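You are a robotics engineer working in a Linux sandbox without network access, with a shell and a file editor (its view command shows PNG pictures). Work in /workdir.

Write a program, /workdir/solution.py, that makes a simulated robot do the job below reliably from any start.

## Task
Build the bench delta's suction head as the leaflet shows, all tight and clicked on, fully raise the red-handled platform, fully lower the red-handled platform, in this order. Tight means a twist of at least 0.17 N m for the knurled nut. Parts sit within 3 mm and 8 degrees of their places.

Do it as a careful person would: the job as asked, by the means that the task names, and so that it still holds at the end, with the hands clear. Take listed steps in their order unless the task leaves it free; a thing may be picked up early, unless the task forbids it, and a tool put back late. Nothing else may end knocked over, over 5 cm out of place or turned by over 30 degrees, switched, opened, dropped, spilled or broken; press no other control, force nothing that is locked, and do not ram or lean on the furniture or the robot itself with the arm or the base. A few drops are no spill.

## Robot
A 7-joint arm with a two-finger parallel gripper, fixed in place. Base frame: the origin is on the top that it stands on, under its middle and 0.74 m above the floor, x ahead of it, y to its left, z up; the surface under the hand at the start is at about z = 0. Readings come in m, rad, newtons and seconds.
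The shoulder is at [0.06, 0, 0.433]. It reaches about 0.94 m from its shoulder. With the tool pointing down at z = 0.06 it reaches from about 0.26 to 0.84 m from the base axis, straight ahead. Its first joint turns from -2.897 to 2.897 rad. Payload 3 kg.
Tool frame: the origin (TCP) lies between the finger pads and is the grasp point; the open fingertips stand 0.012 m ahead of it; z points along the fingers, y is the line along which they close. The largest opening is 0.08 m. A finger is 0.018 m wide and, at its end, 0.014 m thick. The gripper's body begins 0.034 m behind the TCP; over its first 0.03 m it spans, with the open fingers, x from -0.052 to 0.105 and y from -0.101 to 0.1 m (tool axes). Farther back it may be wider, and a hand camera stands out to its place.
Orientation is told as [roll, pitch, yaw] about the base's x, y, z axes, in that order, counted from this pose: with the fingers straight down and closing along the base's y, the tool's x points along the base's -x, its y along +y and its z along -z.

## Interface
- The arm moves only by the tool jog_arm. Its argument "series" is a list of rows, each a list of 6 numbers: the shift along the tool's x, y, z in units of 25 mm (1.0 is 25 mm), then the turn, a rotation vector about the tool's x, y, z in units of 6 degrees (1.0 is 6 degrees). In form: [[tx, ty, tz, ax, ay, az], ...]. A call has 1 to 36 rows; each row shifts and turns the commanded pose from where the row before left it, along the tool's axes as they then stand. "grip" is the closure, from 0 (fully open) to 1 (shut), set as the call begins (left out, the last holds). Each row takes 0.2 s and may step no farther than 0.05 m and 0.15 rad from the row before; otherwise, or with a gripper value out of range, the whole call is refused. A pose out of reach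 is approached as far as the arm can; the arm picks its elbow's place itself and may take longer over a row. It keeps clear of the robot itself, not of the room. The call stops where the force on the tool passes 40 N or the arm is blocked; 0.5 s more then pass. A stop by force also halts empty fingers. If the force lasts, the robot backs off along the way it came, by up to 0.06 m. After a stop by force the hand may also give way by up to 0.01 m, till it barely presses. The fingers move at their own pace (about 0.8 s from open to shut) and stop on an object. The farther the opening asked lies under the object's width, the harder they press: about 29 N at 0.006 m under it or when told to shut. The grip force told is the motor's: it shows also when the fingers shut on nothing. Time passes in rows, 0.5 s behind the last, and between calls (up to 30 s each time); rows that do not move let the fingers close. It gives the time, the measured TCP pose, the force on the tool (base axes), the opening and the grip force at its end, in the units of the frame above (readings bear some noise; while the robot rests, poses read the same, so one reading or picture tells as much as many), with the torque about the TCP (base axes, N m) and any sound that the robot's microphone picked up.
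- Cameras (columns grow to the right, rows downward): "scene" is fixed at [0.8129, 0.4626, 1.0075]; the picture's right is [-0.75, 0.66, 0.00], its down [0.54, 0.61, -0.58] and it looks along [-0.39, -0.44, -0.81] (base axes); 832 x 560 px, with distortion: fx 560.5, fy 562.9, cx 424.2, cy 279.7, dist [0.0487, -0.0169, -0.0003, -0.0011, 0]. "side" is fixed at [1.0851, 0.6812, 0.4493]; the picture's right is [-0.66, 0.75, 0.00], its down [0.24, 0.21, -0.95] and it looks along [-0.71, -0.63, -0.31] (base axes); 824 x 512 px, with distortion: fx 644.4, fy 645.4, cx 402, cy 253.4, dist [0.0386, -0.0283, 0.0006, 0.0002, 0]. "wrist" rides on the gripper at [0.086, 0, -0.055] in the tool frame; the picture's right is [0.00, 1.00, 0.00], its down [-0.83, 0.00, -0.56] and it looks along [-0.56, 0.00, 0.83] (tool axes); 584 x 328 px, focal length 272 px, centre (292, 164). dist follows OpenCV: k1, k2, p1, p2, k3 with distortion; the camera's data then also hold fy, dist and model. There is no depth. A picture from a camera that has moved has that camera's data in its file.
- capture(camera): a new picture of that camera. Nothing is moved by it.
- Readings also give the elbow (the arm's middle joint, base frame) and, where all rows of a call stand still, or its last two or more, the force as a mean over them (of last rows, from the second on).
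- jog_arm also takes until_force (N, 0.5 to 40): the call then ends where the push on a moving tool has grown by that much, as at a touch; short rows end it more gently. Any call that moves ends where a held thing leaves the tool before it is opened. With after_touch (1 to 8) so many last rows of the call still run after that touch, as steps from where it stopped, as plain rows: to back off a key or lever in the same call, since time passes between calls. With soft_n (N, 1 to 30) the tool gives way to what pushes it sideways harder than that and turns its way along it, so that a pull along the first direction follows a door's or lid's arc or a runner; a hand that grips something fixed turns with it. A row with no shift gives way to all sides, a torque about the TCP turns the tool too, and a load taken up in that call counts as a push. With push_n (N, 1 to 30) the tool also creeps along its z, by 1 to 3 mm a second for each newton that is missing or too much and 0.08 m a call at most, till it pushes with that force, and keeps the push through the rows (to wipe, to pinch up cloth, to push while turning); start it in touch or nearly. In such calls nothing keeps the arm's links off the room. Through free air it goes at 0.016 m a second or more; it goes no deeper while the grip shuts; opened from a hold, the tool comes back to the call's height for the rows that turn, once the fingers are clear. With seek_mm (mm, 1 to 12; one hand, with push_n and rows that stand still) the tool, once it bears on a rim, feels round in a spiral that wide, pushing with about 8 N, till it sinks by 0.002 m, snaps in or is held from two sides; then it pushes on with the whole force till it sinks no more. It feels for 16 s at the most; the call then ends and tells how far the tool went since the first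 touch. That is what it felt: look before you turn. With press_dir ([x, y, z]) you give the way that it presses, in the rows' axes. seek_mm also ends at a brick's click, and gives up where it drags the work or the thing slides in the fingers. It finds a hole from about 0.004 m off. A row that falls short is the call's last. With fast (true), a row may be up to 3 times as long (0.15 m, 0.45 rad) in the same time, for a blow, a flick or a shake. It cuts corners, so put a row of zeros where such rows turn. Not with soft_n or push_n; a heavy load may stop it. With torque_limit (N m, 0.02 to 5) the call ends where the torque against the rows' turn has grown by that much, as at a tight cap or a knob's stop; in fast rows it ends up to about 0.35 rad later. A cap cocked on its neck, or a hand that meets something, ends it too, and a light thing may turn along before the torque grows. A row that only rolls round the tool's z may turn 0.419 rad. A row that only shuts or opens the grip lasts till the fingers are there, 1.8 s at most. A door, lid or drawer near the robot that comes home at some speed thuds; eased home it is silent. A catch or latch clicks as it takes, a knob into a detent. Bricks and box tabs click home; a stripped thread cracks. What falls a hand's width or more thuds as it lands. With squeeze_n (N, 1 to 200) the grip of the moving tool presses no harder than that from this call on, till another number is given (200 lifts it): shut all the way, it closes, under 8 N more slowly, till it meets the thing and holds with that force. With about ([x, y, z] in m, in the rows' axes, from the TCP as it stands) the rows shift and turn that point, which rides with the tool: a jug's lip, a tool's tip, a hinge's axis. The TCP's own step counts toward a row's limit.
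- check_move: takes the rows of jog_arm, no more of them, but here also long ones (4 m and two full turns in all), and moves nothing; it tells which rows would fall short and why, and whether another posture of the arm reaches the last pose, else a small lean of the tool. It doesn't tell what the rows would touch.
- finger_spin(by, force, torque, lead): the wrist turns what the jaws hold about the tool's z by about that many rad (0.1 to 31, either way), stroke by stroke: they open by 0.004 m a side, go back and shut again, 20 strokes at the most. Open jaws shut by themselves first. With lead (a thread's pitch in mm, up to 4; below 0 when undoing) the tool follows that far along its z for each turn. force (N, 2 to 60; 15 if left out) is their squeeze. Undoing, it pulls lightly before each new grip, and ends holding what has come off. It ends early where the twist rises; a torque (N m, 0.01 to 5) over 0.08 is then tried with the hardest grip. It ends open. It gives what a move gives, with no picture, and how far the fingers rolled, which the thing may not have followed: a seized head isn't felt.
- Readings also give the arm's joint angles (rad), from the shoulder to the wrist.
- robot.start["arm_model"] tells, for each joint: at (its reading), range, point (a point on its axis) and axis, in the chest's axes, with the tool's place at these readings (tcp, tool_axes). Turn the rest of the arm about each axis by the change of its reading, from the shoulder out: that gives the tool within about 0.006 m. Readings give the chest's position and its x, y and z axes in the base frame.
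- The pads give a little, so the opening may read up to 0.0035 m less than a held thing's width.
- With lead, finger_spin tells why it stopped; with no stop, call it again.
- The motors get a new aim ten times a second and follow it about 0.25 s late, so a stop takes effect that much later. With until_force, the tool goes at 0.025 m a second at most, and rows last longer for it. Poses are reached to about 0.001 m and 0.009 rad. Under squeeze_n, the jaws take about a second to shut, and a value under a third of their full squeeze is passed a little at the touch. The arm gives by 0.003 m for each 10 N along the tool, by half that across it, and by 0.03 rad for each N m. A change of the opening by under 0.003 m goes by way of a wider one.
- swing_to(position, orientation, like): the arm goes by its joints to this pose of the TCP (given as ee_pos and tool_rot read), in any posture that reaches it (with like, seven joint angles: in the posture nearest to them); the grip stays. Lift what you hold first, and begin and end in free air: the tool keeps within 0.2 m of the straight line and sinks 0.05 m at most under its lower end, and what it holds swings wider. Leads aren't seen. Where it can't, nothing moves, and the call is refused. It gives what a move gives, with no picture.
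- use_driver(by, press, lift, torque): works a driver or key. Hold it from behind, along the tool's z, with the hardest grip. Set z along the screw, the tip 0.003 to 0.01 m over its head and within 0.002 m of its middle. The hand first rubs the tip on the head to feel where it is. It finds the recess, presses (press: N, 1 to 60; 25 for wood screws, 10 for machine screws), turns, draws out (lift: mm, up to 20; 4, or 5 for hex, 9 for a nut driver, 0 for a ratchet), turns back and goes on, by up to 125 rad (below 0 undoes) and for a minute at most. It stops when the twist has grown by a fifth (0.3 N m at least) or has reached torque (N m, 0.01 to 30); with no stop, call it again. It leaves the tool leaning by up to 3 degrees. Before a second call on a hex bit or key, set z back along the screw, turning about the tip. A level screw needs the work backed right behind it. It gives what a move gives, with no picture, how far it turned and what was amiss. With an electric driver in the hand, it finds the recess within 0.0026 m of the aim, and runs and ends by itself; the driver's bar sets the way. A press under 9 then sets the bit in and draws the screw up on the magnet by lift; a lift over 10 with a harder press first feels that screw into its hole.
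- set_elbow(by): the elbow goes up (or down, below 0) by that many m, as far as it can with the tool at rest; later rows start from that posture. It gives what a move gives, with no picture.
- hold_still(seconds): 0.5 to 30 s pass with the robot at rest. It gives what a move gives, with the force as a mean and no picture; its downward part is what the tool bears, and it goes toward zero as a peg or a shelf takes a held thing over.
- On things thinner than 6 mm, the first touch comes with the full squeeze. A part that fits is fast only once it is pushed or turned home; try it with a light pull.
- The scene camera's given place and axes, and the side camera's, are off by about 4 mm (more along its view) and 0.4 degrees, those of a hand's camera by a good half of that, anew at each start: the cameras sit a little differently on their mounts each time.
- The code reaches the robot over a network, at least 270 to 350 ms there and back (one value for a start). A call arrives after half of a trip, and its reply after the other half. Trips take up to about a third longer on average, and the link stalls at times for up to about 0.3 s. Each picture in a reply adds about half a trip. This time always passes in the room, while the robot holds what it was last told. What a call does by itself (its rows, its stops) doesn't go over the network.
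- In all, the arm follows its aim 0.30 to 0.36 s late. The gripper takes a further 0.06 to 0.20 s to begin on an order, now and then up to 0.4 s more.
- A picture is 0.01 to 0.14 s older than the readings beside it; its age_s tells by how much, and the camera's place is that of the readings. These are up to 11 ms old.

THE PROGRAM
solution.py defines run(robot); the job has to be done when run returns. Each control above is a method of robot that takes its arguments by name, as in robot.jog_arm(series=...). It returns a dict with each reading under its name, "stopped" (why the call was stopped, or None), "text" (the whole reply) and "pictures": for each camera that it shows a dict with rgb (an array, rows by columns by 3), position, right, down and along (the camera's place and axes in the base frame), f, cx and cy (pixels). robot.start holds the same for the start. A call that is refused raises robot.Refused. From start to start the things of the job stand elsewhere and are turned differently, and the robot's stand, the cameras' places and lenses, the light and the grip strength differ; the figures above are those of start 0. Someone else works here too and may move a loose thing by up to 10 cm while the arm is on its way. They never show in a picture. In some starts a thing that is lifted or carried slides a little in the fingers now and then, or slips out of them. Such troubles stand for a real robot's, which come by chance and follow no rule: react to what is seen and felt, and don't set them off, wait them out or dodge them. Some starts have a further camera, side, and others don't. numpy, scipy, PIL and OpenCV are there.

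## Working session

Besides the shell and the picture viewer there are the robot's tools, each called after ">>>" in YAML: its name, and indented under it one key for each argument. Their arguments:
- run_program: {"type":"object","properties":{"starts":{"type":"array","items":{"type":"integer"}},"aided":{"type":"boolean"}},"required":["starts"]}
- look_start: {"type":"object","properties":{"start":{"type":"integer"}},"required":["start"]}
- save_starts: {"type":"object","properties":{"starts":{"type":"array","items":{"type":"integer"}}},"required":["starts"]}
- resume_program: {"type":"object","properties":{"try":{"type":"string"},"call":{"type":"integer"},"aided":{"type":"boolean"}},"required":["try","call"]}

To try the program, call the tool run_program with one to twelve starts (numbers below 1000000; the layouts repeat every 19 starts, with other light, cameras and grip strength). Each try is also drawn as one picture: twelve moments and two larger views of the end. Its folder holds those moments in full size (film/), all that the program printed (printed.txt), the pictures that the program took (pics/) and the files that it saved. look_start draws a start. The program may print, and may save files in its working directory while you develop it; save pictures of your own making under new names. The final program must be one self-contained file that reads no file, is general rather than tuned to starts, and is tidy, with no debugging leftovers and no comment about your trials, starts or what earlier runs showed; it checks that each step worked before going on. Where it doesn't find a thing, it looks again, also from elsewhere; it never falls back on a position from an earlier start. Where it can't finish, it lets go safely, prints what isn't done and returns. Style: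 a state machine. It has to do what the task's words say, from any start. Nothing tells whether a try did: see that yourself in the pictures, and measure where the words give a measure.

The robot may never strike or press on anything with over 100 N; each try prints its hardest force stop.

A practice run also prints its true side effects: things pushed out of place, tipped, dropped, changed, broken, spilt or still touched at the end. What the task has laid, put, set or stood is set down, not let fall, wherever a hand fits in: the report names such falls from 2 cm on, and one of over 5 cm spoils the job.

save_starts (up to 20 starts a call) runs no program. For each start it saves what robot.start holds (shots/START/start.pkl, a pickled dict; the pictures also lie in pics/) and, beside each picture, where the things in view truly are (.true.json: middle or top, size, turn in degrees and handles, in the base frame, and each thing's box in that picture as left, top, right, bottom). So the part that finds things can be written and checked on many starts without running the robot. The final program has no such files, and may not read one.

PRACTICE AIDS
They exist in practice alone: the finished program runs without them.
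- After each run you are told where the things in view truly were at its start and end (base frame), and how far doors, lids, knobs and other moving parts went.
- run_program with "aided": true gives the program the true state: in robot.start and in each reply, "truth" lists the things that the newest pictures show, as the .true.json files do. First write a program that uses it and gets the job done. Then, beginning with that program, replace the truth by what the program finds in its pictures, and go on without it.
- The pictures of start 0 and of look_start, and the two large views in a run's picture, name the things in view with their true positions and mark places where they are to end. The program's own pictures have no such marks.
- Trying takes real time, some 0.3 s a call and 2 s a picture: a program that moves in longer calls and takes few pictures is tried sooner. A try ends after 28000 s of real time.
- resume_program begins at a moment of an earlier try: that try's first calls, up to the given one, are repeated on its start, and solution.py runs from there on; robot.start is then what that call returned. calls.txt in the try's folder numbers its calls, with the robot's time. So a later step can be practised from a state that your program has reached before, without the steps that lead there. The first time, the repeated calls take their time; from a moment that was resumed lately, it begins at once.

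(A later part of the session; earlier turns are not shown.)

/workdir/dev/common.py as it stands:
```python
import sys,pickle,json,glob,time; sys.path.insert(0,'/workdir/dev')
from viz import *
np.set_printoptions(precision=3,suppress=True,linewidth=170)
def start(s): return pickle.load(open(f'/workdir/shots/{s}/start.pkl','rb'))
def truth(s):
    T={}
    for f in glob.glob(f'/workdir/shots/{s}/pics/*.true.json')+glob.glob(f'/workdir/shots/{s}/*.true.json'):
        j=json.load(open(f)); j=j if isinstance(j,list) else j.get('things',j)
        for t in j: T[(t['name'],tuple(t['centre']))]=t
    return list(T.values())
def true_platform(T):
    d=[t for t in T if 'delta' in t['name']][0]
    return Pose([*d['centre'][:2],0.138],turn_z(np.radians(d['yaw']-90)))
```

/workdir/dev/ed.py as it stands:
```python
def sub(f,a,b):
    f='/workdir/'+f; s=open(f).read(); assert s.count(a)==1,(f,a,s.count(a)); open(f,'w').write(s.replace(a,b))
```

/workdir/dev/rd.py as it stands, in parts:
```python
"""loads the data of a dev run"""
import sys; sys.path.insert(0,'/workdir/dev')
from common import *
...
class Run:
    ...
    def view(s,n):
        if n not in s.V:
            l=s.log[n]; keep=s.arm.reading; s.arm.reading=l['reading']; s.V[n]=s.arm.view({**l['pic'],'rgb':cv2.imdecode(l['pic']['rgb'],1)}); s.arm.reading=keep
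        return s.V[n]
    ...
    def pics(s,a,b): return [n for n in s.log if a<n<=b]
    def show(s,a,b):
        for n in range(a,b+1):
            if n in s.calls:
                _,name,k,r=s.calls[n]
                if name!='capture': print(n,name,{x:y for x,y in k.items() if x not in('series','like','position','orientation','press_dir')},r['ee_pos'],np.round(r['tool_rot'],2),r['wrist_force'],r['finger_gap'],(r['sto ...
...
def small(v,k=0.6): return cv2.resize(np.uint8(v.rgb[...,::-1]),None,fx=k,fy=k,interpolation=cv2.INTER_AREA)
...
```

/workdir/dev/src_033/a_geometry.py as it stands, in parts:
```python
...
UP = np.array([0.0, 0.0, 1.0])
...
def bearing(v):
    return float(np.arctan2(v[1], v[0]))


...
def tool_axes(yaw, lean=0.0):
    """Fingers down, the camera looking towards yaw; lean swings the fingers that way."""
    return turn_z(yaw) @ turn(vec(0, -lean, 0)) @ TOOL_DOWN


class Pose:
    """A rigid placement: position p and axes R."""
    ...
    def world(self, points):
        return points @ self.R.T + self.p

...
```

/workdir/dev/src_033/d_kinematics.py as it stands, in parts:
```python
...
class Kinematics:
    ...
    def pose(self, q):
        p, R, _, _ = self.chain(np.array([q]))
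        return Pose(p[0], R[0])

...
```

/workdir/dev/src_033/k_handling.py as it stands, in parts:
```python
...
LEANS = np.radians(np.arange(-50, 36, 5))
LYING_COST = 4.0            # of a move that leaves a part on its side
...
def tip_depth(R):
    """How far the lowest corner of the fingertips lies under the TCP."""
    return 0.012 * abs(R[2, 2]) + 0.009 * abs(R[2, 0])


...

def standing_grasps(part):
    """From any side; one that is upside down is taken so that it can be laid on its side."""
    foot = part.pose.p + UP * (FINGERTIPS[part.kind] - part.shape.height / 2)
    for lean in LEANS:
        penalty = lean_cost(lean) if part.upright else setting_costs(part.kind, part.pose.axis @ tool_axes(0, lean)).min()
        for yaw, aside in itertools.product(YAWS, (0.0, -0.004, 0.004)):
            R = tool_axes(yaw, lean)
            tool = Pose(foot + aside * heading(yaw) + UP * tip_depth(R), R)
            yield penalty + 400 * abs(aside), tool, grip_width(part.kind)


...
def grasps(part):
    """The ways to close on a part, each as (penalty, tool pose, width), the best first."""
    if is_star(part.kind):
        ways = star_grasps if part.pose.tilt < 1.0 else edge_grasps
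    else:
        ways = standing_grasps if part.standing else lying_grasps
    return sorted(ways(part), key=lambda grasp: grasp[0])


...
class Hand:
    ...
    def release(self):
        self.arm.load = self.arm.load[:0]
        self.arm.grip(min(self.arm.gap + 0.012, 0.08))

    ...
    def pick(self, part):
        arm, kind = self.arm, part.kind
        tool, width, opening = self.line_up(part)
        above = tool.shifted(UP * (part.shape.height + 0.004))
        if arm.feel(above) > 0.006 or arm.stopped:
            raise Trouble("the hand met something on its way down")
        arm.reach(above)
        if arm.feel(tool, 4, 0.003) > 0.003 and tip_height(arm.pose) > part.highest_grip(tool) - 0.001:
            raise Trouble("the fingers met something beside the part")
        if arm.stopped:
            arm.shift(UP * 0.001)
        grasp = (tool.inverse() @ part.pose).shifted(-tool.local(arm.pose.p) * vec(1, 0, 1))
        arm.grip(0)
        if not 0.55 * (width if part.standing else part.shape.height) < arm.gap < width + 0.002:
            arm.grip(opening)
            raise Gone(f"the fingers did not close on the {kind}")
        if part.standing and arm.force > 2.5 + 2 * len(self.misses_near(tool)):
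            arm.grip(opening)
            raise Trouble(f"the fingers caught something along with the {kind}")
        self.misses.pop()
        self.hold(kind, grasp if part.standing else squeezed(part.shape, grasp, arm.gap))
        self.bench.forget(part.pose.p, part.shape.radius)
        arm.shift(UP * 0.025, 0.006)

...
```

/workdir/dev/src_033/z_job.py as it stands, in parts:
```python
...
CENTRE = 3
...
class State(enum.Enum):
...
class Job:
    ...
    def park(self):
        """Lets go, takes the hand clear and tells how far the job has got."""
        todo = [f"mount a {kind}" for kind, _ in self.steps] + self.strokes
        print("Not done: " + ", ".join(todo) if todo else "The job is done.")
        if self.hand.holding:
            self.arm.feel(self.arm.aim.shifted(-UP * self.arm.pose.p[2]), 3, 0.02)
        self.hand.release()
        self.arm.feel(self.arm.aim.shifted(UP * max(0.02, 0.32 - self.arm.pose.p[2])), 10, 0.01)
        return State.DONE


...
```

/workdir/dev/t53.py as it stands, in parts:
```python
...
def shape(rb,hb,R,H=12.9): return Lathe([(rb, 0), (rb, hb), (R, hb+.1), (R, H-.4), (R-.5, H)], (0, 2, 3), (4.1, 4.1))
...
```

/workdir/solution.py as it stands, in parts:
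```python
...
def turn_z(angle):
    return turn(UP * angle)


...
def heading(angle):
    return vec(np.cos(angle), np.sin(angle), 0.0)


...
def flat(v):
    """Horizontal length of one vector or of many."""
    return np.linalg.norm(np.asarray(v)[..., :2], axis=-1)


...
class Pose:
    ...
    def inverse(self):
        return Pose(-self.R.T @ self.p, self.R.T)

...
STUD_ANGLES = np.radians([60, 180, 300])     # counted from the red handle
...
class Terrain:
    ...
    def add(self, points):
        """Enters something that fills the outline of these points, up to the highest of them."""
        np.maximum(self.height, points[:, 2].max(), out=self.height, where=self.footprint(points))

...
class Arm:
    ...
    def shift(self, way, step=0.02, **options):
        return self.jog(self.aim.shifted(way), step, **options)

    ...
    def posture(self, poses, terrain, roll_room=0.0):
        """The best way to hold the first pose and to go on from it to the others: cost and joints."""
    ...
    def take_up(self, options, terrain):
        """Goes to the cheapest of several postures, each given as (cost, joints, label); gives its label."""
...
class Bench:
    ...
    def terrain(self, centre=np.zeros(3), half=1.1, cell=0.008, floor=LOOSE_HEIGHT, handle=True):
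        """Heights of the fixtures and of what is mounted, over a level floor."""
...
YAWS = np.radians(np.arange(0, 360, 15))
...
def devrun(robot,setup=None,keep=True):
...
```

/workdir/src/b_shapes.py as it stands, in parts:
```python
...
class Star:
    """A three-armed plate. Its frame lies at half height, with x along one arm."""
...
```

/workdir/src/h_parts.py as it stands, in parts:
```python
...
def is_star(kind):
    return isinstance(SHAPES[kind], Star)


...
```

```bash
cd /workdir; cat > /tmp/e4.py <<'E'
import sys; sys.path.insert(0,'/workdir/dev')
from ed import sub
sub('src/k_handling.py','''def standing_grasps(part):
''','''def eye_grasps(part):
    """A star that leans on something may also be taken by the round end of an arm, to lay it elsewhere."""
    for hole, side, skew, lean in itertools.product(part.shape.holes[:3], (0, np.pi), np.radians(range(-40, 41, 10)), LEANS):
        R = tool_axes(bearing(part.pose.R @ hole) + side + skew, lean)
        tool = Pose(part.pose.world(hole) + UP * (tip_depth(R) - 0.007), R)
        askew = abs(skew) + 2 * abs(part.pose.axis @ R[:, 1])
        yield LYING_COST + askew + abs(lean), tool, 2 * Star.EYE_RADIUS + 0.008 * abs(skew)


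def standing_grasps(part):
''')
sub('src/k_handling.py','''    if is_star(part.kind):
        ways = star_grasps if part.pose.tilt < 1.0 else edge_grasps
    else:
        ways = standing_grasps if part.standing else lying_grasps
    return sorted(ways(part), key=lambda grasp: grasp[0])
''','''    if is_star(part.kind):
        ways = [star_grasps if part.pose.tilt < 1.0 else edge_grasps] + [eye_grasps] * (not part.upright)
    else:
        ways = [standing_grasps if part.standing else lying_grasps]
    return sorted((grasp for way in ways for grasp in way(part)), key=lambda grasp: grasp[0])
''')
E
python /tmp/e4.py; cd dev; head -15 t92.py > t93.py; python t93.py
```

```text
0.8035207308732625 [ 0.227  -0.2622  0.0301]
0.0 options 3 finite 0 routes [] start clear 0.012 best [] 0.8
    inf [ 0.1797 -0.2626  0.0231] [-0.1708 -0.0314 -0.9848] [-0.1807  0.9835  0.    ] local [-0.0171  0.0432  0.0114] 0.012 set 4.92
    inf [ 0.1797 -0.2626  0.0231] [-0.1708 -0.0314 -0.9848] [-0.1807  0.9835  0.    ] local [-0.0171  0.0432  0.0114] 0.007 set 4.92
    inf [ 0.1797 -0.2626  0.0231] [-0.1708 -0.0314 -0.9848] [-0.1807  0.9835  0.    ] local [-0.0171  0.0432  0.0114] 0.005 set 4.92
0.05 options 3 finite 0 routes [] start clear 0.012 best [] 0.8
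    inf [ 0.1797 -0.2626  0.0236] [-0.1708 -0.0314 -0.9848] [-0.1807  0.9835  0.    ] local [-0.0168  0.0431  0.0118] 0.012 set 4.92
    inf [ 0.1797 -0.2626  0.0236] [-0.1708 -0.0314 -0.9848] [-0.1807  0.9835  0.    ] local [-0.0168  0.0431  0.0118] 0.007 set 4.92
    inf [ 0.1797 -0.2626  0.0236] [-0.1708 -0.0314 -0.9848] [-0.1807  0.9835  0.    ] local [-0.0168  0.0431  0.0118] 0.005 set 4.92
1.0 options 3 finite 0 routes [] start clear 0.012 best [] 0.8
    inf [ 0.1797 -0.2626  0.0236] [-0.1708 -0.0314 -0.9848] [-0.1807  0.9835  0.    ] local [-0.0168  0.0431  0.0118] 0.012 set 4.92
    inf [ 0.1797 -0.2626  0.0236] [-0.1708 -0.0314 -0.9848] [-0.1807  0.9835  0.    ] local [-0.0168  0.0431  0.0118] 0.007 set 4.92
    inf [ 0.1797 -0.2626  0.0236] [-0.1708 -0.0314 -0.9848] [-0.1807  0.9835  0.    ] local [-0.0168  0.0431  0.0118] 0.005 set 4.92
axis [-0.3527 -0.5146  0.7816] leaflet [ 0.1758 -0.537   0.    ] [ 0.9992 -0.0398  0.    ] platform [ 0.3598 -0.2352  0.1375]
```

```bash
cd /workdir/dev; grep -n -A22 "FETCH \[('filter', 1)\]" ../runs/033_start163/log.txt | head -50 | cut -c1-230; python - <<'E'
from rd import *
r=Run('033_start163'); r.show(130,146)
ns=r.pics(125,142); print(ns)
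ims=[small(r.view(n),1.0) for n in ns[-2:]]
cv2.imwrite('/workdir/v/t90.png',np.hstack(ims))
E
cat exp_awkward.py
```

```text
66:>> FETCH [('filter', 1)] t 274.4 call 127
67-examine filter 1 [(0.91, array([0.2441, 0.2709, 0.005 ]), 0)]
68-examine filter 2 [(0.92, array([0.244 , 0.2706, 0.0064]), 0)]
69->> PICK [('filter', 1)] t 285.3 call 132
70-hover 0.95 [-0.2  0.   0. ] 1.0
71-grasp lean 0 opening 0.012 tips 0.0014 lack 0.0
72-   #141 jog_arm {'grip': 1.0} stopped in row 1: the force on the tool passed its limit at 40 N (the readings are from af  [0.2427, 0.2711, 0.0126] [0.1, 0.8, 0.5] 0.0224
73-PICK: the fingers did not close on the filter
74:>> FETCH [('filter', 1)] t 305.1 call 142
75-examine filter 1 [(0.91, array([0.634 , 0.1285, 0.006 ]), 0)]
76-examine filter 2 [(0.91, array([0.6339, 0.1284, 0.0067]), 0)]
77->> PICK [('filter', 1)] t 318.2 call 148
78-hover 0.78 [-0.5 -0.2  0. ] 1.0
79-grasp lean 15 opening 0.012 tips 0.0017 lack 0.0
80->> MOUNT [('filter', 1)] t 343.2 call 160
81-in hand [0.88 0.85] [(array([0.2, 0.1, 0.2]), 0.3), (array([ 0.4,  0.1, -0. ]), 1.6)]
82-platform [0.78 0.7 ] [array([-0. ,  0.1, -0. ]), array([-0. ,  0.1, -0.1])]
83-  mount sunk -5.1 of 41.0 aside [-0.5  0.1] False [-0.1, 0.3, -0.9]
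84-  mount sunk 40.6 of 41.0 aside [-1.1 -0.2] False [0.1, 0.5, -0.1]
85-  mount sunk 40.6 of 41.0 aside [-1.1 -0.2] False [0.1, 0.5, -0.1]
86-  mount sunk 40.6 of 41.0 aside [-1.1 -0.2] False [0.1, 0.5, -0.1]
87->> CHECK [('filter', 1)] t 367.3 call 171
88-over seat [0.72 0.71 0.51 0.49 0.33 0.33 0.33 0.29 0.27] -0.5
89->> FETCH [('filter', 2)] t 367.3 call 172
90-examine filter 1 [(0.9, array([0.2449, 0.2714, 0.0049]), 0)]
91-examine filter 2 [(0.91, array([0.2447, 0.2709, 0.006 ]), 0)]
92->> PICK [('filter', 2)] t 377.8 call 177
93-hover 0.91 [0.1 0.  0. ] 1.0
94-grasp lean 0 opening 0.012 tips 0.001 lack 0.0
95->> MOUNT [('filter', 2)] t 399.5 call 188
96-in hand [0.81 0.76] [(array([-0.1,  0.1, -0.4]), 0.2), (array([-0. ,  0.1, -0.4]), 1.0)]
131 swing_to {} [0.2476, 0.2681, 0.0833] [-0.   -0.    2.55] [-0.3, -0.7, -0.3] 0.029  
133 swing_to {} [0.2439, 0.2705, 0.0697] [ 0.  0. -0.] [-0.7, -0.3, -0.3] 0.029  
134 jog_arm {'grip': 0.63375} [0.2439, 0.2705, 0.0698] [ 0.  0. -0.] [-0.4, -0.5, 0.6] 0.029  
136 jog_arm {'until_force': 5} [0.2452, 0.2718, 0.0316] [0. 0. 0.] [-0.5, 0.0, 0.7] 0.029  
137 jog_arm {} [0.2451, 0.2716, 0.0316] [0. 0. 0.] [0.1, -0.3, 0.2] 0.029  
138 jog_arm {} [0.2426, 0.2697, 0.0318] [ 0.  0. -0.] [0.2, 0.1, -0.4] 0.029  
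139 jog_arm {} [0.2434, 0.2709, 0.0317] [0. 0. 0.] [-0.8, 0.3, -0.2] 0.029  
140 jog_arm {'until_force': 4} [0.243, 0.2711, 0.0125] [ 0.  0. -0.] [-0.2, -0.3, 3.5] 0.0291  
141 jog_arm {'grip': 1.0} [0.2427, 0.2711, 0.0126] [0. 0. 0.] [0.1, 0.8, 0.5] 0.0224 stopped in row 1: the force on the tool passed its limit at  
142 jog_arm {'grip': 0.63375} [0.2427, 0.2712, 0.0127] [0. 0. 0.] [0.2, 1.0, -0.5] 0.0293  
143 jog_arm {'until_force': 15} [0.2421, 0.2701, 0.0667] [0. 0. 0.] [-0.7, -0.3, -0.4] 0.0293  
144 swing_to {} [0.2416, 0.2699, 0.1498] [0. 0. 0.] [-0.3, 0.3, -0.4] 0.0293  
145 swing_to {} [0.6459, 0.1301, 0.1448] [0.   0.38 0.22] [-0.3, 0.4, 0.8] 0.0293  
[127, 130, 132, 135]
TARGETS=[((0.36, -0.085), [('cup', 0.183, 0.208, 0)]), ((0.456, 0.053), [('cup', 0.24, 0.369, 84)]), ((0.45, 0.366), [('nut', 0.273, 0.466, 46), ('muffler', 0.233, 0.196, 92)]), ((0.315, 0.195), [('filter', 0.008, 0.34, 90)]), ((0.26, -0.185), [('nut', 0.154, 0.235, 0)]), ((0.527, -0.017), [('cup', 0.163, 0.197, 0)]), ((0.31, -0.185), [('filter', 0.172, 0.142, 0)]), ((0.456, 0.053), [('filter', 0.196, 0.167, 32)]), ((0.36, -0.185), [('nut', 0.491, 0.18, 31)])]
def setup(job,tap):
    measure=job.measure
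    def first():
        measure(); job.measure=measure; b=job.bench
        T=min(TARGETS,key=lambda t:flat(np.array(t[0])-b.platform.p[:2])+np.mean([min([flat(s[2][:2]-vec(x,y)) for s in b.sighted if s[1]==k]+[1]) for k,x,y,_ in t[1]]))[1]
        keep=[min([s for s in b.sighted if s[1]==k],key=lambda s:flat(s[2][:2]-vec(x,y))) for k,x,y,_ in T]
        others=[s for s in b.sighted if not any(s is q for q in keep)]
        job.awkward=[s[2] for s in others for _ in range(4) if all(flat(s[2]-q[2])>0.03 for q in keep)]
        b.sighted=[(0.0,s[1],s[2]) for s in keep]+others
        job.steps=[(t[0],i) for i,t in enumerate(T)]
        return State.FETCH
    job.measure=first; job.check=job.step_done; job.raise_platform=lambda: State.PARK; job.search=lambda: State.GIVE_UP
    tap.limit=2000
def run(robot): devrun(robot,setup)
```

View /workdir/v/t90.png

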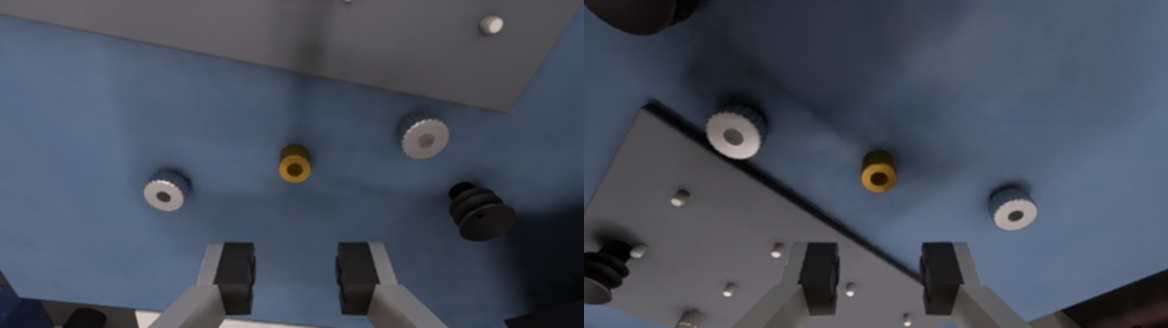

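```bash
cd /workdir; cat src/f_arm.py | sed -n 10,150p; grep -B3 -A2 "passed its limit" runs/032_start152/log.txt | cut -c1-200; grep -A60 ">> MOUNT \[('muffler', 3)\]" runs/033_start165/log.txt | head -50 | cut -c1-200; grep -B8 -A10 "TIGHTEN: the" runs/033_start165/log.txt | cut -c1-260;  grep -B4 -A6 "MOUNT: the plat" runs/033_start170/log.txt | cut -c1-200
```

```text
class Trouble(Exception):
    """A step did not go as planned."""


class NoWay(Trouble):
    """The arm can't get to a place."""


class Bumped(Trouble):
    """The arm has met something on its way through what seemed free air."""


class Slipped(Trouble):
    """The held part has left the fingers."""


class Arm:
    """Moves the arm, and keeps the last readings and the commanded pose."""

    def __init__(self, robot):
        self.robot = robot
        self.reading = robot.start
        self.kin = Kinematics(robot.start)
        self.aim = self.pose
        self.load = np.zeros((0, 3))        # outline of what is held, in the tool frame
        self.mount = np.zeros(7)            # correction of the wrist camera's place
        self.clicked = False
        self.brushed = False                # a link has touched something
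        self.shunned = np.zeros((0, 7))     # postures that the arm has failed to get to
        self.dice = np.random.default_rng(0)
        self.offsets = []                   # between the tool's readings and the camera's
        self.cast = colour_cast(np.float32(robot.start["pictures"]["wrist"]["rgb"]))

    @property
    def pose(self):
        turned = Rotation.from_euler("xyz", self.reading["tool_rot"]).as_matrix()
        return Pose(self.reading["ee_pos"], turned @ TOOL_DOWN)

    @property
    def joints(self):
        return np.array(self.reading["joint angles"])

    @property
    def gap(self):
        return self.reading["finger_gap"]

    @property
    def force(self):
        return np.linalg.norm(self.reading["wrist_force"])

    @property
    def stopped(self):
        return self.reading["stopped"] or ""

    def call(self, control, **arguments):
        self.reading = getattr(self.robot, control)(**arguments)
        before, self.aim = self.aim, self.pose
        self.clicked |= any(sound in str(self.reading.get("heard")) for sound in ("snap", "click"))
        self.brushed |= "leant on" in self.reading["text"]
        if len(self.load) and ("left the tool" in self.stopped or self.gap < 0.003):
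            self.load = self.load[:0]
            raise Slipped("the part slipped out of the fingers")
        return before

    def view(self, picture):
        """A wrist picture as a View in the frame of the tool's readings."""
        tool = Pose(picture["position"], np.column_stack([picture[k] for k in ("right", "down", "along")]))
        tool = tool @ WRIST_CAMERA.inverse()
        self.offsets.append(self.pose.p - tool.p)
        offset = np.median(self.offsets, axis=0)
        picture = {**picture, "position": picture["position"] + offset}
        return View(picture, self.mount, tool.shifted(offset), self.gap, self.cast)

    def look(self):
        return self.view(self.robot.capture(camera="wrist")["pictures"]["wrist"])

    def feel(self, goal, force=5, step=0.005):
        """Goes slowly towards a pose till it touches something; gives the distance that is left."""
        self.jog(goal, step, until_force=force)
        return float(np.linalg.norm(self.pose.p - goal.p))

    def grip(self, gap, **options):
        self.aim = self.call("jog_arm", series=[STILL], grip=float(np.clip(1 - gap / 0.08, 0, 1)), **options)

    def jog(self, goal, step=0.02, **options):
        """Goes straight to a pose; tells whether it got there without a stop."""
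        way, twist = goal.p - self.aim.p, rotvec_of(self.aim.R.T @ goal.R)
        count = int(np.clip(np.ceil(max(np.linalg.norm(way) / step, np.linalg.norm(twist) / 0.1)), 1, 36))
        rows = [np.concatenate([way @ self.aim.R @ turn(twist * i / count) / 0.025, twist / np.radians(6)]) / count
                for i in range(count)]
        start = self.call("jog_arm", series=np.array(rows).tolist(), **options)
        if "on the row's line" in self.stopped:
            share = (self.pose.p - start.p) @ way / max(way @ way, 1e-12)
            self.aim = Pose(start.p + share * way, start.R @ turn(share * twist))
        elif not self.stopped and np.linalg.norm(self.pose.p - goal.p) < 0.006:
            self.aim = goal
            return True
        return False

    def reach(self, goal, step=0.015):
        """Goes to a pose in free air, and makes up for what the arm falls short by."""
        if not self.jog(goal, step):
            raise Trouble(self.stopped or "a pose was out of reach")
        for _ in range(2):
            if np.linalg.norm(self.pose.p - goal.p) > 0.0004 or np.linalg.norm(rotvec_of(self.pose.R.T @ goal.R)) > 0.008:
                self.aim = self.pose
                self.jog(goal, step)

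    def shift(self, way, step=0.02, **options):
        return self.jog(self.aim.shifted(way), step, **options)

    def swing(self, q, splits=3):
        """Goes to a posture by the joints; what is refused as a whole is tried in halves."""
        goal = self.kin.pose(q)
        try:
            self.call("swing_to", position=goal.p.tolist(), like=q.tolist(),
                      orientation=Rotation.from_matrix(goal.R @ TOOL_DOWN).as_euler("xyz").tolist())
        except self.robot.Refused:
            if not splits:
                raise
            self.swing((self.joints + q) / 2, splits - 1)
            self.swing(q, splits - 1)
        if "left the tool" in self.stopped:     # late word of a slip that is known already
            self.swing(q)
        elif self.stopped:
            raise Bumped(self.stopped)
        self.aim = goal

    # ---- planning

    def hand_points(self, gap=None):
        return np.vstack([finger_points(self.gap if gap is None else gap, 0.03), BODY_COARSE, self.load])

    def link_clearance(self, q, terrain, margin=0.024):
        """For each posture, the least room under the forearm, the wrist and the last joint's housing."""
        p, R, points, axes = self.kin.chain(q)
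        elbow, wrist, hinge = points[:, 3], points[:, 4], axes[:, 5]
        links = np.stack([elbow, (elbow + wrist) / 2, (elbow + 3 * wrist) / 4 + 0.06 * hinge,
                          wrist + 0.07 * hinge, wrist - 0.025 * hinge, p - 0.225 * R[:, :, 2]], axis=1)
        room = terrain.clearance(links, 0.064 + margin) - 0.06
platform [0.74 0.68] [array([ 0.1,  0. , -0.1]), array([ 0.1,  0. , -0.1])]
  mount sunk 1.3 of 40.4 aside [0.7 0.4] False [-1.4, -1.2, -0.2]
  mount sunk 1.3 of 40.4 aside [0.7 0.4] False [-1.4, -1.2, -0.2]
   #98 jog_arm {'push_n': 8, 'seek_mm': 4} stopped in row 3: the force on the tool passed its limit at 40 N (the readings are from af  [0.3603, -0.0845, 0.1677] [-1.6, 1.6, 5.1] 0.0262
  mount sunk 40.5 of 40.4 aside [-0.1  0.6] False [-1.6, 1.6, 5.1]
>> CHECK [('ejector', 3)] t 215.4 call 100
>> MOUNT [('muffler', 3)] t 1731.5 call 382
in hand [0.37 0.41] [(array([-0.3,  0.1, -0.7]), 0.0), (array([ 0.2,  0. , -1.2]), 6.4)]
platform [0.64 0.61] [array([-0.3, -0.3,  0.1]), array([-0.1, -0.5,  0.3])]
  mount sunk -4.0 of 9.0 aside [0.2 0.1] False [-0.7, -0.5, -0.3]
  mount sunk 10.7 of 9.0 aside [-0.2 -0.3] False [-1.7, 0.5, 4.8]
  mount sunk 10.7 of 9.0 aside [-0.2 -0.3] False [-1.7, 0.5, 4.8]
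   #390 jog_arm {'push_n': 12, 'seek_mm': 4} stopped in row 3: it sank and bears again, or is held from two sides; the commanded pose i  [0.0948, -0.452, 0.1994] [-0.2, 0.2, 1.9] 0.0148
  mount sunk 10.6 of 9.0 aside [-0.7  0. ] False [-0.2, 0.2, 1.9]
MOUNT: the muffler did not go home on its stud
>> MOUNT [('muffler', 3)] t 1755.2 call 392
in hand [0.53 0.46] [(array([ 0.1,  0. , -0.1]), 0.0), (array([ 0.2, -0. , -0.2]), 0.2)]
platform [0.78 0.73] [array([ 0.2, -0.4, -0.1]), array([ 0.2, -0.5, -0.3])]
  mount sunk -3.8 of 9.0 aside [0.2 0.3] False [-0.1, 0.0, 0.4]
  mount sunk 10.7 of 9.0 aside [-0.2  0.4] False [-0.4, 0.6, 4.4]
  mount sunk 10.7 of 9.0 aside [-0.2  0.4] False [-0.4, 0.6, 4.4]
   #400 jog_arm {'push_n': 12, 'seek_mm': 4} stopped in row 3: it sank and bears again, or is held from two sides; the commanded pose i  [0.0956, -0.4518, 0.1994] [-0.1, -0.1, 1.8] 0.0148
  mount sunk 10.5 of 9.0 aside [0.3 0.8] False [-0.1, -0.1, 1.8]
MOUNT: the muffler did not go home on its stud
>> MOUNT [('muffler', 3)] t 1776.2 call 402
in hand [0.54 0.47] [(array([ 0.1, -0. , -0.1]), 0.1), (array([ 0.2, -0. , -0.2]), 0.3)]
platform [0.8  0.73] [array([ 0.2, -0. , -0. ]), array([ 0.2, -0. , -0.1])]
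  mount sunk -3.2 of 9.0 aside [-0.1 -0.9] False [0.0, 0.9, 0.1]
  mount sunk -0.4 of 9.0 aside [-0.2 -1. ] False [-0.2, -0.4, 1.7]
  mount sunk -0.4 of 9.0 aside [-0.2 -1. ] False [-0.2, -0.4, 1.7]
   #409 jog_arm {'push_n': 12, 'seek_mm': 4} stopped in row 3: it sank and bears again, or is held from two sides; the commanded pose i  [0.0946, -0.4521, 0.1995] [0.7, -0.5, 1.7] 0.0148
  mount sunk 10.3 of 9.0 aside [-0.9  0.8] False [0.7, -0.5, 1.7]
MOUNT: the muffler did not go home on its stud
>> SET_DOWN [('muffler', 3)] t 1796.4 call 411
in hand [0.48 0.41] [(array([ 0. , -0. ,  0.2]), 0.1), (array([ 0.4, -0. ,  0.1]), 9.8)]
in hand [0.49 0.42] [(array([-0.1, -0. ,  0. ]), 0.0), (array([-0.1, -0. ,  0. ]), 0.1)]
set down [ 0.46 -0.07  0.  ] left 0.0048 lean 5 tilt 1
>> FETCH [('muffler', 3)] t 1824.0 call 425
examine muffler 1 [(0.97, array([ 0.4631, -0.0705,  0.012 ]), 15)]
examine muffler 2 [(0.9, array([ 0.461 , -0.0702,  0.0098]), 0)]
>> PICK [('muffler', 3)] t 1833.7 call 430
hover 0.72 [ 0.2 -0.1  0. ] 1.0
grasp lean 0 opening 0.012 tips 0.0031 lack 0.0
>> MOUNT [('muffler', 3)] t 1853.6 call 440
in hand [0.41 0.3 ] [(array([ 0.1, -0. , -0.3]), 0.0), (array([ 0.2, -0.1, -0.5]), 5.2)]
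platform [0.73 0.66] [array([-0.6,  0.3, -0. ]), array([-0.7,  0.4, -0.2])]
  mount sunk -3.7 of 9.0 aside [0.5 0.1] False [0.7, 0.4, -0.6]
   #449 jog_arm {'until_force': 6} stopped in row 8: the force on the tool changed by as much as was asked; the commanded pos snap [0.0951, -0.4526, 0.2022] [0.1, -0.2, -0.1] 0.0151
  mount sunk 9.0 of 9.0 aside [ 0.  -0.4] True [0.1, -0.2, -0.1]
  mount sunk 9.0 of 9.0 aside [ 0.  -0.4] True [0.1, -0.2, -0.1]
  mount sunk 9.0 of 9.0 aside [ 0.  -0.4] True [0.1, -0.2, -0.1]
>> CHECK [('muffler', 3)] t 1873.0 call 451
over seat [0.24 0.24 0.15 0.21 0.22 0.23 0.26 0.29 0.24] 10.5
platform [0.73 0.65] [array([-0. ,  0.3, -0.1]), array([ 0. ,  0.3, -0.3])]
over seat [0.23 0.24 0.16 0.21 0.22 0.24 0.26 0.31 0.22] 10.8
pressed muffler 1.4
>> TIGHTEN [('nut', 2)] t 1193.9 call 337
spin {'stopped': None, 'ee_pos': [0.0866, -0.503, 0.1876], 'tool_rot': [-0.006, 0.007, 2.285], 'fingers rolled': 19.024, 'strokes': 7}
spin {'stopped': None, 'ee_pos': [0.0874, -0.5029, 0.1852], 'tool_rot': [-0.005, -0.005, 2.292], 'fingers rolled': 15.708, 'strokes': 6}
spin {'stopped': None, 'ee_pos': [0.0863, -0.503, 0.1839], 'tool_rot': [0.0, 0.007, -2.918], 'fingers rolled': 14.643, 'strokes': 6}
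spin {'stopped': None, 'ee_pos': [0.0858, -0.5026, 0.1856], 'tool_rot': [-0.009, 0.014, 2.229], 'fingers rolled': 10.489, 'strokes': 6}
spin {'stopped': None, 'ee_pos': [0.0867, -0.5037, 0.1853], 'tool_rot': [-0.002, 0.012, 2.25], 'fingers rolled': 15.708, 'strokes': 6}
spin {'stopped': None, 'ee_pos': [0.0858, -0.5026, 0.1834], 'tool_rot': [0.0, 0.014, 2.163], 'fingers rolled': 12.584, 'strokes': 7}
pushed down 0.0 0.0218 [0.0, 0.2, 0.0] [-0.1, 0.3, 0.6]
TIGHTEN: the nut is not tight on its seat
>> CHECK [('nut', 2)] t 1622.2 call 354
over seat [0.65 0.65 0.34 0.38 0.29 0.31 0.31 0.26 0.35] 0.2
>> TIGHTEN [('nut', 2)] t 1622.2 call 355
   #361 finger_spin {'by': 12.63448379021362, 'force': 15, 'torque': 0.26, 'lead': 1.25} the twist at the wrist rose to the torque asked for  [0.0861, -0.5035, 0.1837] [-0.1, 0.9, 0.4] 0.0358
spin {'stopped': 'the twist at the wrist rose to the torque asked for', 'ee_pos': [0.0861, -0.5035, 0.1837], 'tool_rot': [0.0, -0.002, -1.721], 'fingers rolled': 6.056, 'strokes': 8}
pushed down 0.0 0.0217 [0.0, 0.4, -0.6] [-0.3, -1.1, 0.4]
over seat [0.56 0.56 0.4  0.32 0.21 0.24 0.28 0.26 0.28] 0.5
>> FETCH [('muffler', 3)] t 1703.0 call 366
examine muffler 1 [(0.98, array([ 0.3255, -0.3367,  0.0145]), 16)]
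examine muffler 2 [(0.85, array([ 0.3234, -0.3339,  0.0178]), 0)]
grasp lean 25 opening 0.012 tips 0.003 lack 0.0
>> MOUNT [('nut', 0)] t 659.3 call 230
in hand [0.46 0.28] [(array([-0. ,  0. , -0.1]), 0.1), (array([-1.4,  0.1,  0.1]), 17.1)]
platform [0.48 0.41] [array([-0.1,  0.2,  0. ]), array([-0.1,  0.4,  0.5])]
MOUNT: the platform is not where it was
>> MEASURE [('nut', 0)] t 669.0 call 234
calibrated 0.71 [ 0.36   -0.185   0.1374] -0.1
>> SETTLE [('nut', 0)] t 715.2 call 253
>> MOUNT [('nut', 0)] t 715.2 call 253
in hand [0.47 0.38] [(array([-0. ,  0.1, -0.1]), 0.1), (array([-1.1,  0.1,  0.8]), 11.0)]
platform [0.52 0.41] [array([-0.4,  0. ,  0. ]), array([-0.5,  0.3,  0.4])]
```

```bash
cd /workdir; cat > /tmp/e5.py <<'E'
import sys; sys.path.insert(0,'/workdir/dev')
from ed import sub
sub('src/k_handling.py','''        if arm.stopped:
            arm.shift(UP * 0.001)
        grasp =''','''        if arm.stopped or arm.force > 2:
            arm.shift(UP * 0.0012)
        grasp =''')
sub('src/z_job.py','''[f"mount a {kind}" for kind, _ in self.steps]''','''[f"mount the {kind}" + f" on stud {stud + 1}" * (stud != CENTRE) for kind, stud in self.steps]''')
sub('src/z_job.py','''self.steps] + self.strokes
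''','''self.steps]
        todo += self.strokes
''')
E
python /tmp/e5.py; cat dev/build.py; cat > dev/exp_lean.py <<'E'
def setup(job,tap):
    mount=job.mount; done=set()
    def first():
        kind=job.steps[0][0]
        if kind in done: return mount()
        done.add(kind); b,arm,hand=job.bench,job.arm,job.hand; T=b.terrain()
        options=[]
        for a in STUD_ANGLES+(0 if kind=='gasket' else 0.0):
            spot=b.platform.world(0.15*heading(a)); spot[2]=0.085
            for yaw in YAWS[::2]:
                tool=Pose(spot,turn_z(yaw))@hand.grasp.inverse()
                c,q=arm.posture([tool],T)
                options.append((c+abs(flat(spot-arm.kin.shoulder)-0.52)*10,q,tool))
        arm.take_up(options,T); hand.release(); arm.shift(UP*0.03,0.006)
        job.site,job.searches=arm.pose.p,0
        return State.SEARCH
    job.mount=first; job.steps=job.steps[:2]; job.raise_platform=lambda: State.PARK
    tap.limit=500
def run(robot): devrun(robot,setup)
E
python dev/build.py dev; cat dev/exp_lean.py >> solution.py
```

```text
import glob,sys,re
dev=len(sys.argv)>1
out=[]
for f in sorted(glob.glob('/workdir/src/[a-z]_*.py')):
    L=[l for l in open(f).read().splitlines() if not (l.endswith('#dev') and (not dev or re.match(r'from \w+ import \*',l)))]
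    out.append('\n'.join(L).strip('\n'))
head=open('/workdir/src/header.txt').read()
s=head+'\n\n\n'.join(out)+'\n'
if dev:
    t=open('/workdir/dev/tap.py').read().replace("; sys.path.insert(0,'/workdir/src')","")
    d=open('/workdir/dev/devrun.py').read(); d=d[d.index('def devrun'):]
    s+='\nimport io,contextlib,traceback\n'+t+d+'\n'+(open(sys.argv[1]).read() if sys.argv[1].endswith('.py') else 'def run(robot): devrun(robot)\n')
open('/workdir/solution.py','w').write(s); compile(s,'s','exec'); print(len(s.splitlines()),'lines')
2311 lines
```

>>> run_program:
  starts: [160,164,166,175]
  aided: true

```text
start 160: the program ran to its end; ended at 343 s after 177 calls; force stops 0; side effects: none; picture: runs/034_start160/film.png
truly, at the start (base frame, m): bench delta middle [0.456, 0.053, 0.035], turned 135.0 degrees; star gasket middle [0.674, -0.073, 0.023], turned 144.0 degrees; star manifold middle [0.648, -0.24, 0.014], turned -145.0 degrees; brass filter middle [0.124, 0.304, 0.007], turned -135.0 degrees; brass filter middle [0.42, 0.245, 0.015], turned -125.0 degrees; brass filter middle [0.446, 0.33, 0.007], turned -152.0 degrees; blue ejector middle [0.571, 0.217, 0.007], turned -144.0 degrees; knurled nut middle [0.338, 0.436, 0.007], turned -24.0 degrees; knurled nut middle [0.344, 0.163, 0.015], turned -180.0 degrees; knurled nut middle [0.214, 0.434, 0.007], turned 29.0 degrees; knurled nut middle [0.482, 0.298, 0.007], turned 155.0 degrees; small suction cup middle [0.287, 0.276, 0.022], turned 94.0 degrees; small suction cup middle [0.349, 0.339, 0.022], turned -176.0 degrees; small suction cup middle [0.265, 0.394, 0.014], turned 5.0 degrees; white muffler middle [0.204, 0.254, 0.019], turned -142.0 degrees; red-handled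 platform middle [0.465, 0.063, 0.137], slid to 0.0001 (shut 0.0, open 0.06)
truly, at the end (base frame, m): bench delta middle [0.456, 0.053, 0.035], turned 135.0 degrees; star gasket middle [0.448, 0.044, 0.141], turned 135.0 degrees; star manifold middle [0.446, 0.044, 0.149], turned 135.0 degrees; brass filter middle [0.124, 0.304, 0.007], turned -135.0 degrees; brass filter middle [0.42, 0.245, 0.015], turned -125.0 degrees; brass filter middle [0.446, 0.33, 0.007], turned -152.0 degrees; blue ejector middle [0.571, 0.217, 0.007], turned -144.0 degrees; knurled nut middle [0.338, 0.436, 0.007], turned -24.0 degrees; knurled nut middle [0.344, 0.163, 0.015], turned -180.0 degrees; knurled nut middle [0.214, 0.434, 0.007], turned 29.0 degrees; knurled nut middle [0.482, 0.298, 0.007], turned 155.0 degrees; small suction cup middle [0.287, 0.276, 0.022], turned 94.0 degrees; small suction cup middle [0.349, 0.339, 0.022], turned -176.0 degrees; small suction cup middle [0.265, 0.394, 0.014], turned 5.0 degrees; white muffler middle [0.204, 0.254, 0.019], turned -142.0 degrees; red-handled platform middle [0.465, 0.063, 0.137], slid to -0.0 (shut 0.0, open 0.06)
truly, parts that move: red-handled platform slides from 0 (shut) to 60 (open) mm: 0.1 at the start, -0 to 0.1 on the way, -0 at the end
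rt 185 Not done: raise the platform, lower the platform

start 164: the program ran to its end; ended at 399 s after 198 calls; force stops 0; side effects: none; picture: runs/034_start164/film.png
truly, at the start (base frame, m): bench delta middle [0.392, -0.265, 0.035], turned -45.0 degrees; star gasket middle [0.172, -0.174, 0.023], turned -44.0 degrees; star manifold middle [0.287, -0.063, 0.014], turned 48.0 degrees; brass filter middle [0.252, -0.343, 0.007], turned 48.0 degrees; brass filter middle [0.618, -0.447, 0.015], turned -119.0 degrees; brass filter middle [0.327, -0.461, 0.007], turned -3.0 degrees; blue ejector middle [0.638, -0.488, 0.015], turned -65.0 degrees; knurled nut middle [0.582, -0.479, 0.015], turned 39.0 degrees; knurled nut middle [0.36, -0.513, 0.007], turned 103.0 degrees; knurled nut middle [0.748, -0.413, 0.007], turned -54.0 degrees; knurled nut middle [0.695, -0.537, 0.007], turned -75.0 degrees; small suction cup middle [0.581, -0.646, 0.014], turned -118.0 degrees; small suction cup middle [0.472, -0.591, 0.014], turned 64.0 degrees; small suction cup middle [0.596, -0.541, 0.022], turned -113.0 degrees; white muffler middle [0.504, -0.634, 0.011], turned -103.0 degrees; red-handled platform middle [0.383, -0.275, 0.137], slid to 0.0001 (shut 0.0, open 0.06)
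truly, at the end (base frame, m): bench delta middle [0.392, -0.265, 0.035], turned -45.0 degrees; star gasket middle [0.402, -0.256, 0.141], turned -45.0 degrees; star manifold middle [0.575, -0.166, 0.006], turned 112.0 degrees; brass filter middle [0.252, -0.343, 0.007], turned 48.0 degrees; brass filter middle [0.618, -0.447, 0.015], turned -119.0 degrees; brass filter middle [0.327, -0.461, 0.007], turned -3.0 degrees; blue ejector middle [0.638, -0.488, 0.015], turned -65.0 degrees; knurled nut middle [0.582, -0.479, 0.015], turned 39.0 degrees; knurled nut middle [0.36, -0.513, 0.007], turned 103.0 degrees; knurled nut middle [0.748, -0.413, 0.007], turned -54.0 degrees; knurled nut middle [0.695, -0.537, 0.007], turned -75.0 degrees; small suction cup middle [0.581, -0.646, 0.014], turned -118.0 degrees; small suction cup middle [0.472, -0.591, 0.014], turned 64.0 degrees; small suction cup middle [0.596, -0.541, 0.022], turned -113.0 degrees; white muffler middle [0.504, -0.634, 0.011], turned -103.0 degrees; red-handled platform middle [0.383, -0.275, 0.137], slid to 0.0 (shut 0.0, open 0.06)
truly, parts that move: red-handled platform slides from 0 (shut) to 60 (open) mm: 0.1 at the start, -0 to 0.1 on the way, 0 at the end
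rt 216 Not done: mount the manifold, raise the platform, lower the platform

start 166: the program ran to its end; ended at 317 s after 147 calls; force stops 0; side effects: none; picture: runs/034_start166/film.png
truly, at the start (base frame, m): bench delta middle [0.435, 0.31, 0.035], turned -180.0 degrees; star gasket middle [0.702, 0.411, 0.023], turned -175.0 degrees; star manifold middle [0.715, 0.277, 0.026], turned -175.0 degrees; brass filter middle [0.433, 0.482, 0.007], turned 8.0 degrees; brass filter middle [0.173, 0.303, 0.015], turned -17.0 degrees; brass filter middle [0.123, 0.333, 0.015], turned 84.0 degrees; blue ejector middle [0.078, 0.424, 0.015], turned -71.0 degrees; knurled nut middle [0.075, 0.277, 0.015], turned -167.0 degrees; knurled nut middle [0.209, 0.489, 0.007], turned 0.0 degrees; knurled nut middle [0.387, 0.47, 0.007], turned 50.0 degrees; knurled nut middle [0.212, 0.437, 0.015], turned 85.0 degrees; small suction cup middle [0.013, 0.297, 0.014], turned -52.0 degrees; small suction cup middle [0.08, 0.363, 0.022], turned 14.0 degrees; small suction cup middle [0.024, 0.399, 0.014], turned 179.0 degrees; white muffler middle [0.238, 0.309, 0.019], turned 110.0 degrees; red-handled platform middle [0.435, 0.323, 0.137], slid to 0.0001 (shut 0.0, open 0.06)
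truly, at the end (base frame, m): bench delta middle [0.435, 0.31, 0.035], turned 180.0 degrees; star gasket middle [0.423, 0.317, 0.141], turned 60.0 degrees; star manifold middle [0.434, 0.297, 0.149], turned -180.0 degrees; brass filter middle [0.433, 0.482, 0.007], turned 8.0 degrees; brass filter middle [0.173, 0.303, 0.015], turned -17.0 degrees; brass filter middle [0.123, 0.333, 0.015], turned 84.0 degrees; blue ejector middle [0.078, 0.424, 0.015], turned -71.0 degrees; knurled nut middle [0.075, 0.277, 0.015], turned -167.0 degrees; knurled nut middle [0.209, 0.489, 0.007], turned 0.0 degrees; knurled nut middle [0.387, 0.47, 0.007], turned 50.0 degrees; knurled nut middle [0.212, 0.437, 0.015], turned 85.0 degrees; small suction cup middle [0.013, 0.297, 0.014], turned -52.0 degrees; small suction cup middle [0.08, 0.363, 0.022], turned 14.0 degrees; small suction cup middle [0.024, 0.399, 0.014], turned 179.0 degrees; white muffler middle [0.238, 0.309, 0.019], turned 110.0 degrees; red-handled platform middle [0.435, 0.323, 0.137], slid to -0.0 (shut 0.0, open 0.06)
truly, parts that move: red-handled platform slides from 0 (shut) to 60 (open) mm: 0.1 at the start, 0 to 0.1 on the way, -0 at the end
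rt 155 Not done: raise the platform, lower the platform

start 175: the program ran to its end; ended at 294 s after 144 calls; force stops 0; side effects: none; picture: runs/034_start175/film.png
truly, at the start (base frame, m): bench delta middle [0.36, -0.085, 0.035], turned 90.0 degrees; star gasket middle [0.427, -0.354, 0.023], turned 83.0 degrees; star manifold middle [0.293, -0.337, 0.026], turned 83.0 degrees; brass filter middle [0.516, -0.018, 0.007], turned -55.0 degrees; brass filter middle [0.568, 0.023, 0.007], turned -166.0 degrees; brass filter middle [0.523, 0.101, 0.007], turned 127.0 degrees; blue ejector middle [0.541, 0.152, 0.007], turned -7.0 degrees; knurled nut middle [0.477, 0.199, 0.015], turned -97.0 degrees; knurled nut middle [0.5, 0.32, 0.007], turned 36.0 degrees; knurled nut middle [0.378, 0.166, 0.015], turned 77.0 degrees; knurled nut middle [0.258, 0.214, 0.015], turned 104.0 degrees; small suction cup middle [0.363, 0.309, 0.014], turned 172.0 degrees; small suction cup middle [0.183, 0.208, 0.014], turned 173.0 degrees; small suction cup middle [0.402, 0.219, 0.022], turned 114.0 degrees; white muffler middle [0.54, 0.256, 0.011], turned 5.0 degrees; red-handled platform middle [0.373, -0.085, 0.137], slid to 0.0001 (shut 0.0, open 0.06)
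truly, at the end (base frame, m): bench delta middle [0.36, -0.085, 0.035], turned 90.0 degrees; star gasket middle [0.346, -0.085, 0.141], turned 90.0 degrees; star manifold middle [0.366, -0.074, 0.149], turned -30.0 degrees; brass filter middle [0.516, -0.018, 0.007], turned -55.0 degrees; brass filter middle [0.568, 0.023, 0.007], turned -166.0 degrees; brass filter middle [0.523, 0.101, 0.007], turned 127.0 degrees; blue ejector middle [0.541, 0.152, 0.007], turned -7.0 degrees; knurled nut middle [0.477, 0.199, 0.015], turned -97.0 degrees; knurled nut middle [0.5, 0.32, 0.007], turned 36.0 degrees; knurled nut middle [0.378, 0.166, 0.015], turned 77.0 degrees; knurled nut middle [0.258, 0.214, 0.015], turned 104.0 degrees; small suction cup middle [0.363, 0.309, 0.014], turned 172.0 degrees; small suction cup middle [0.183, 0.208, 0.014], turned 173.0 degrees; small suction cup middle [0.402, 0.219, 0.022], turned 114.0 degrees; white muffler middle [0.54, 0.256, 0.011], turned 5.0 degrees; red-handled platform middle [0.373, -0.085, 0.137], slid to -0.0 (shut 0.0, open 0.06)
truly, parts that move: red-handled platform slides from 0 (shut) to 60 (open) mm: 0.1 at the start, -0 to 0.4 on the way, -0 at the end
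rt 157 Not done: raise the platform, lower the platform
```

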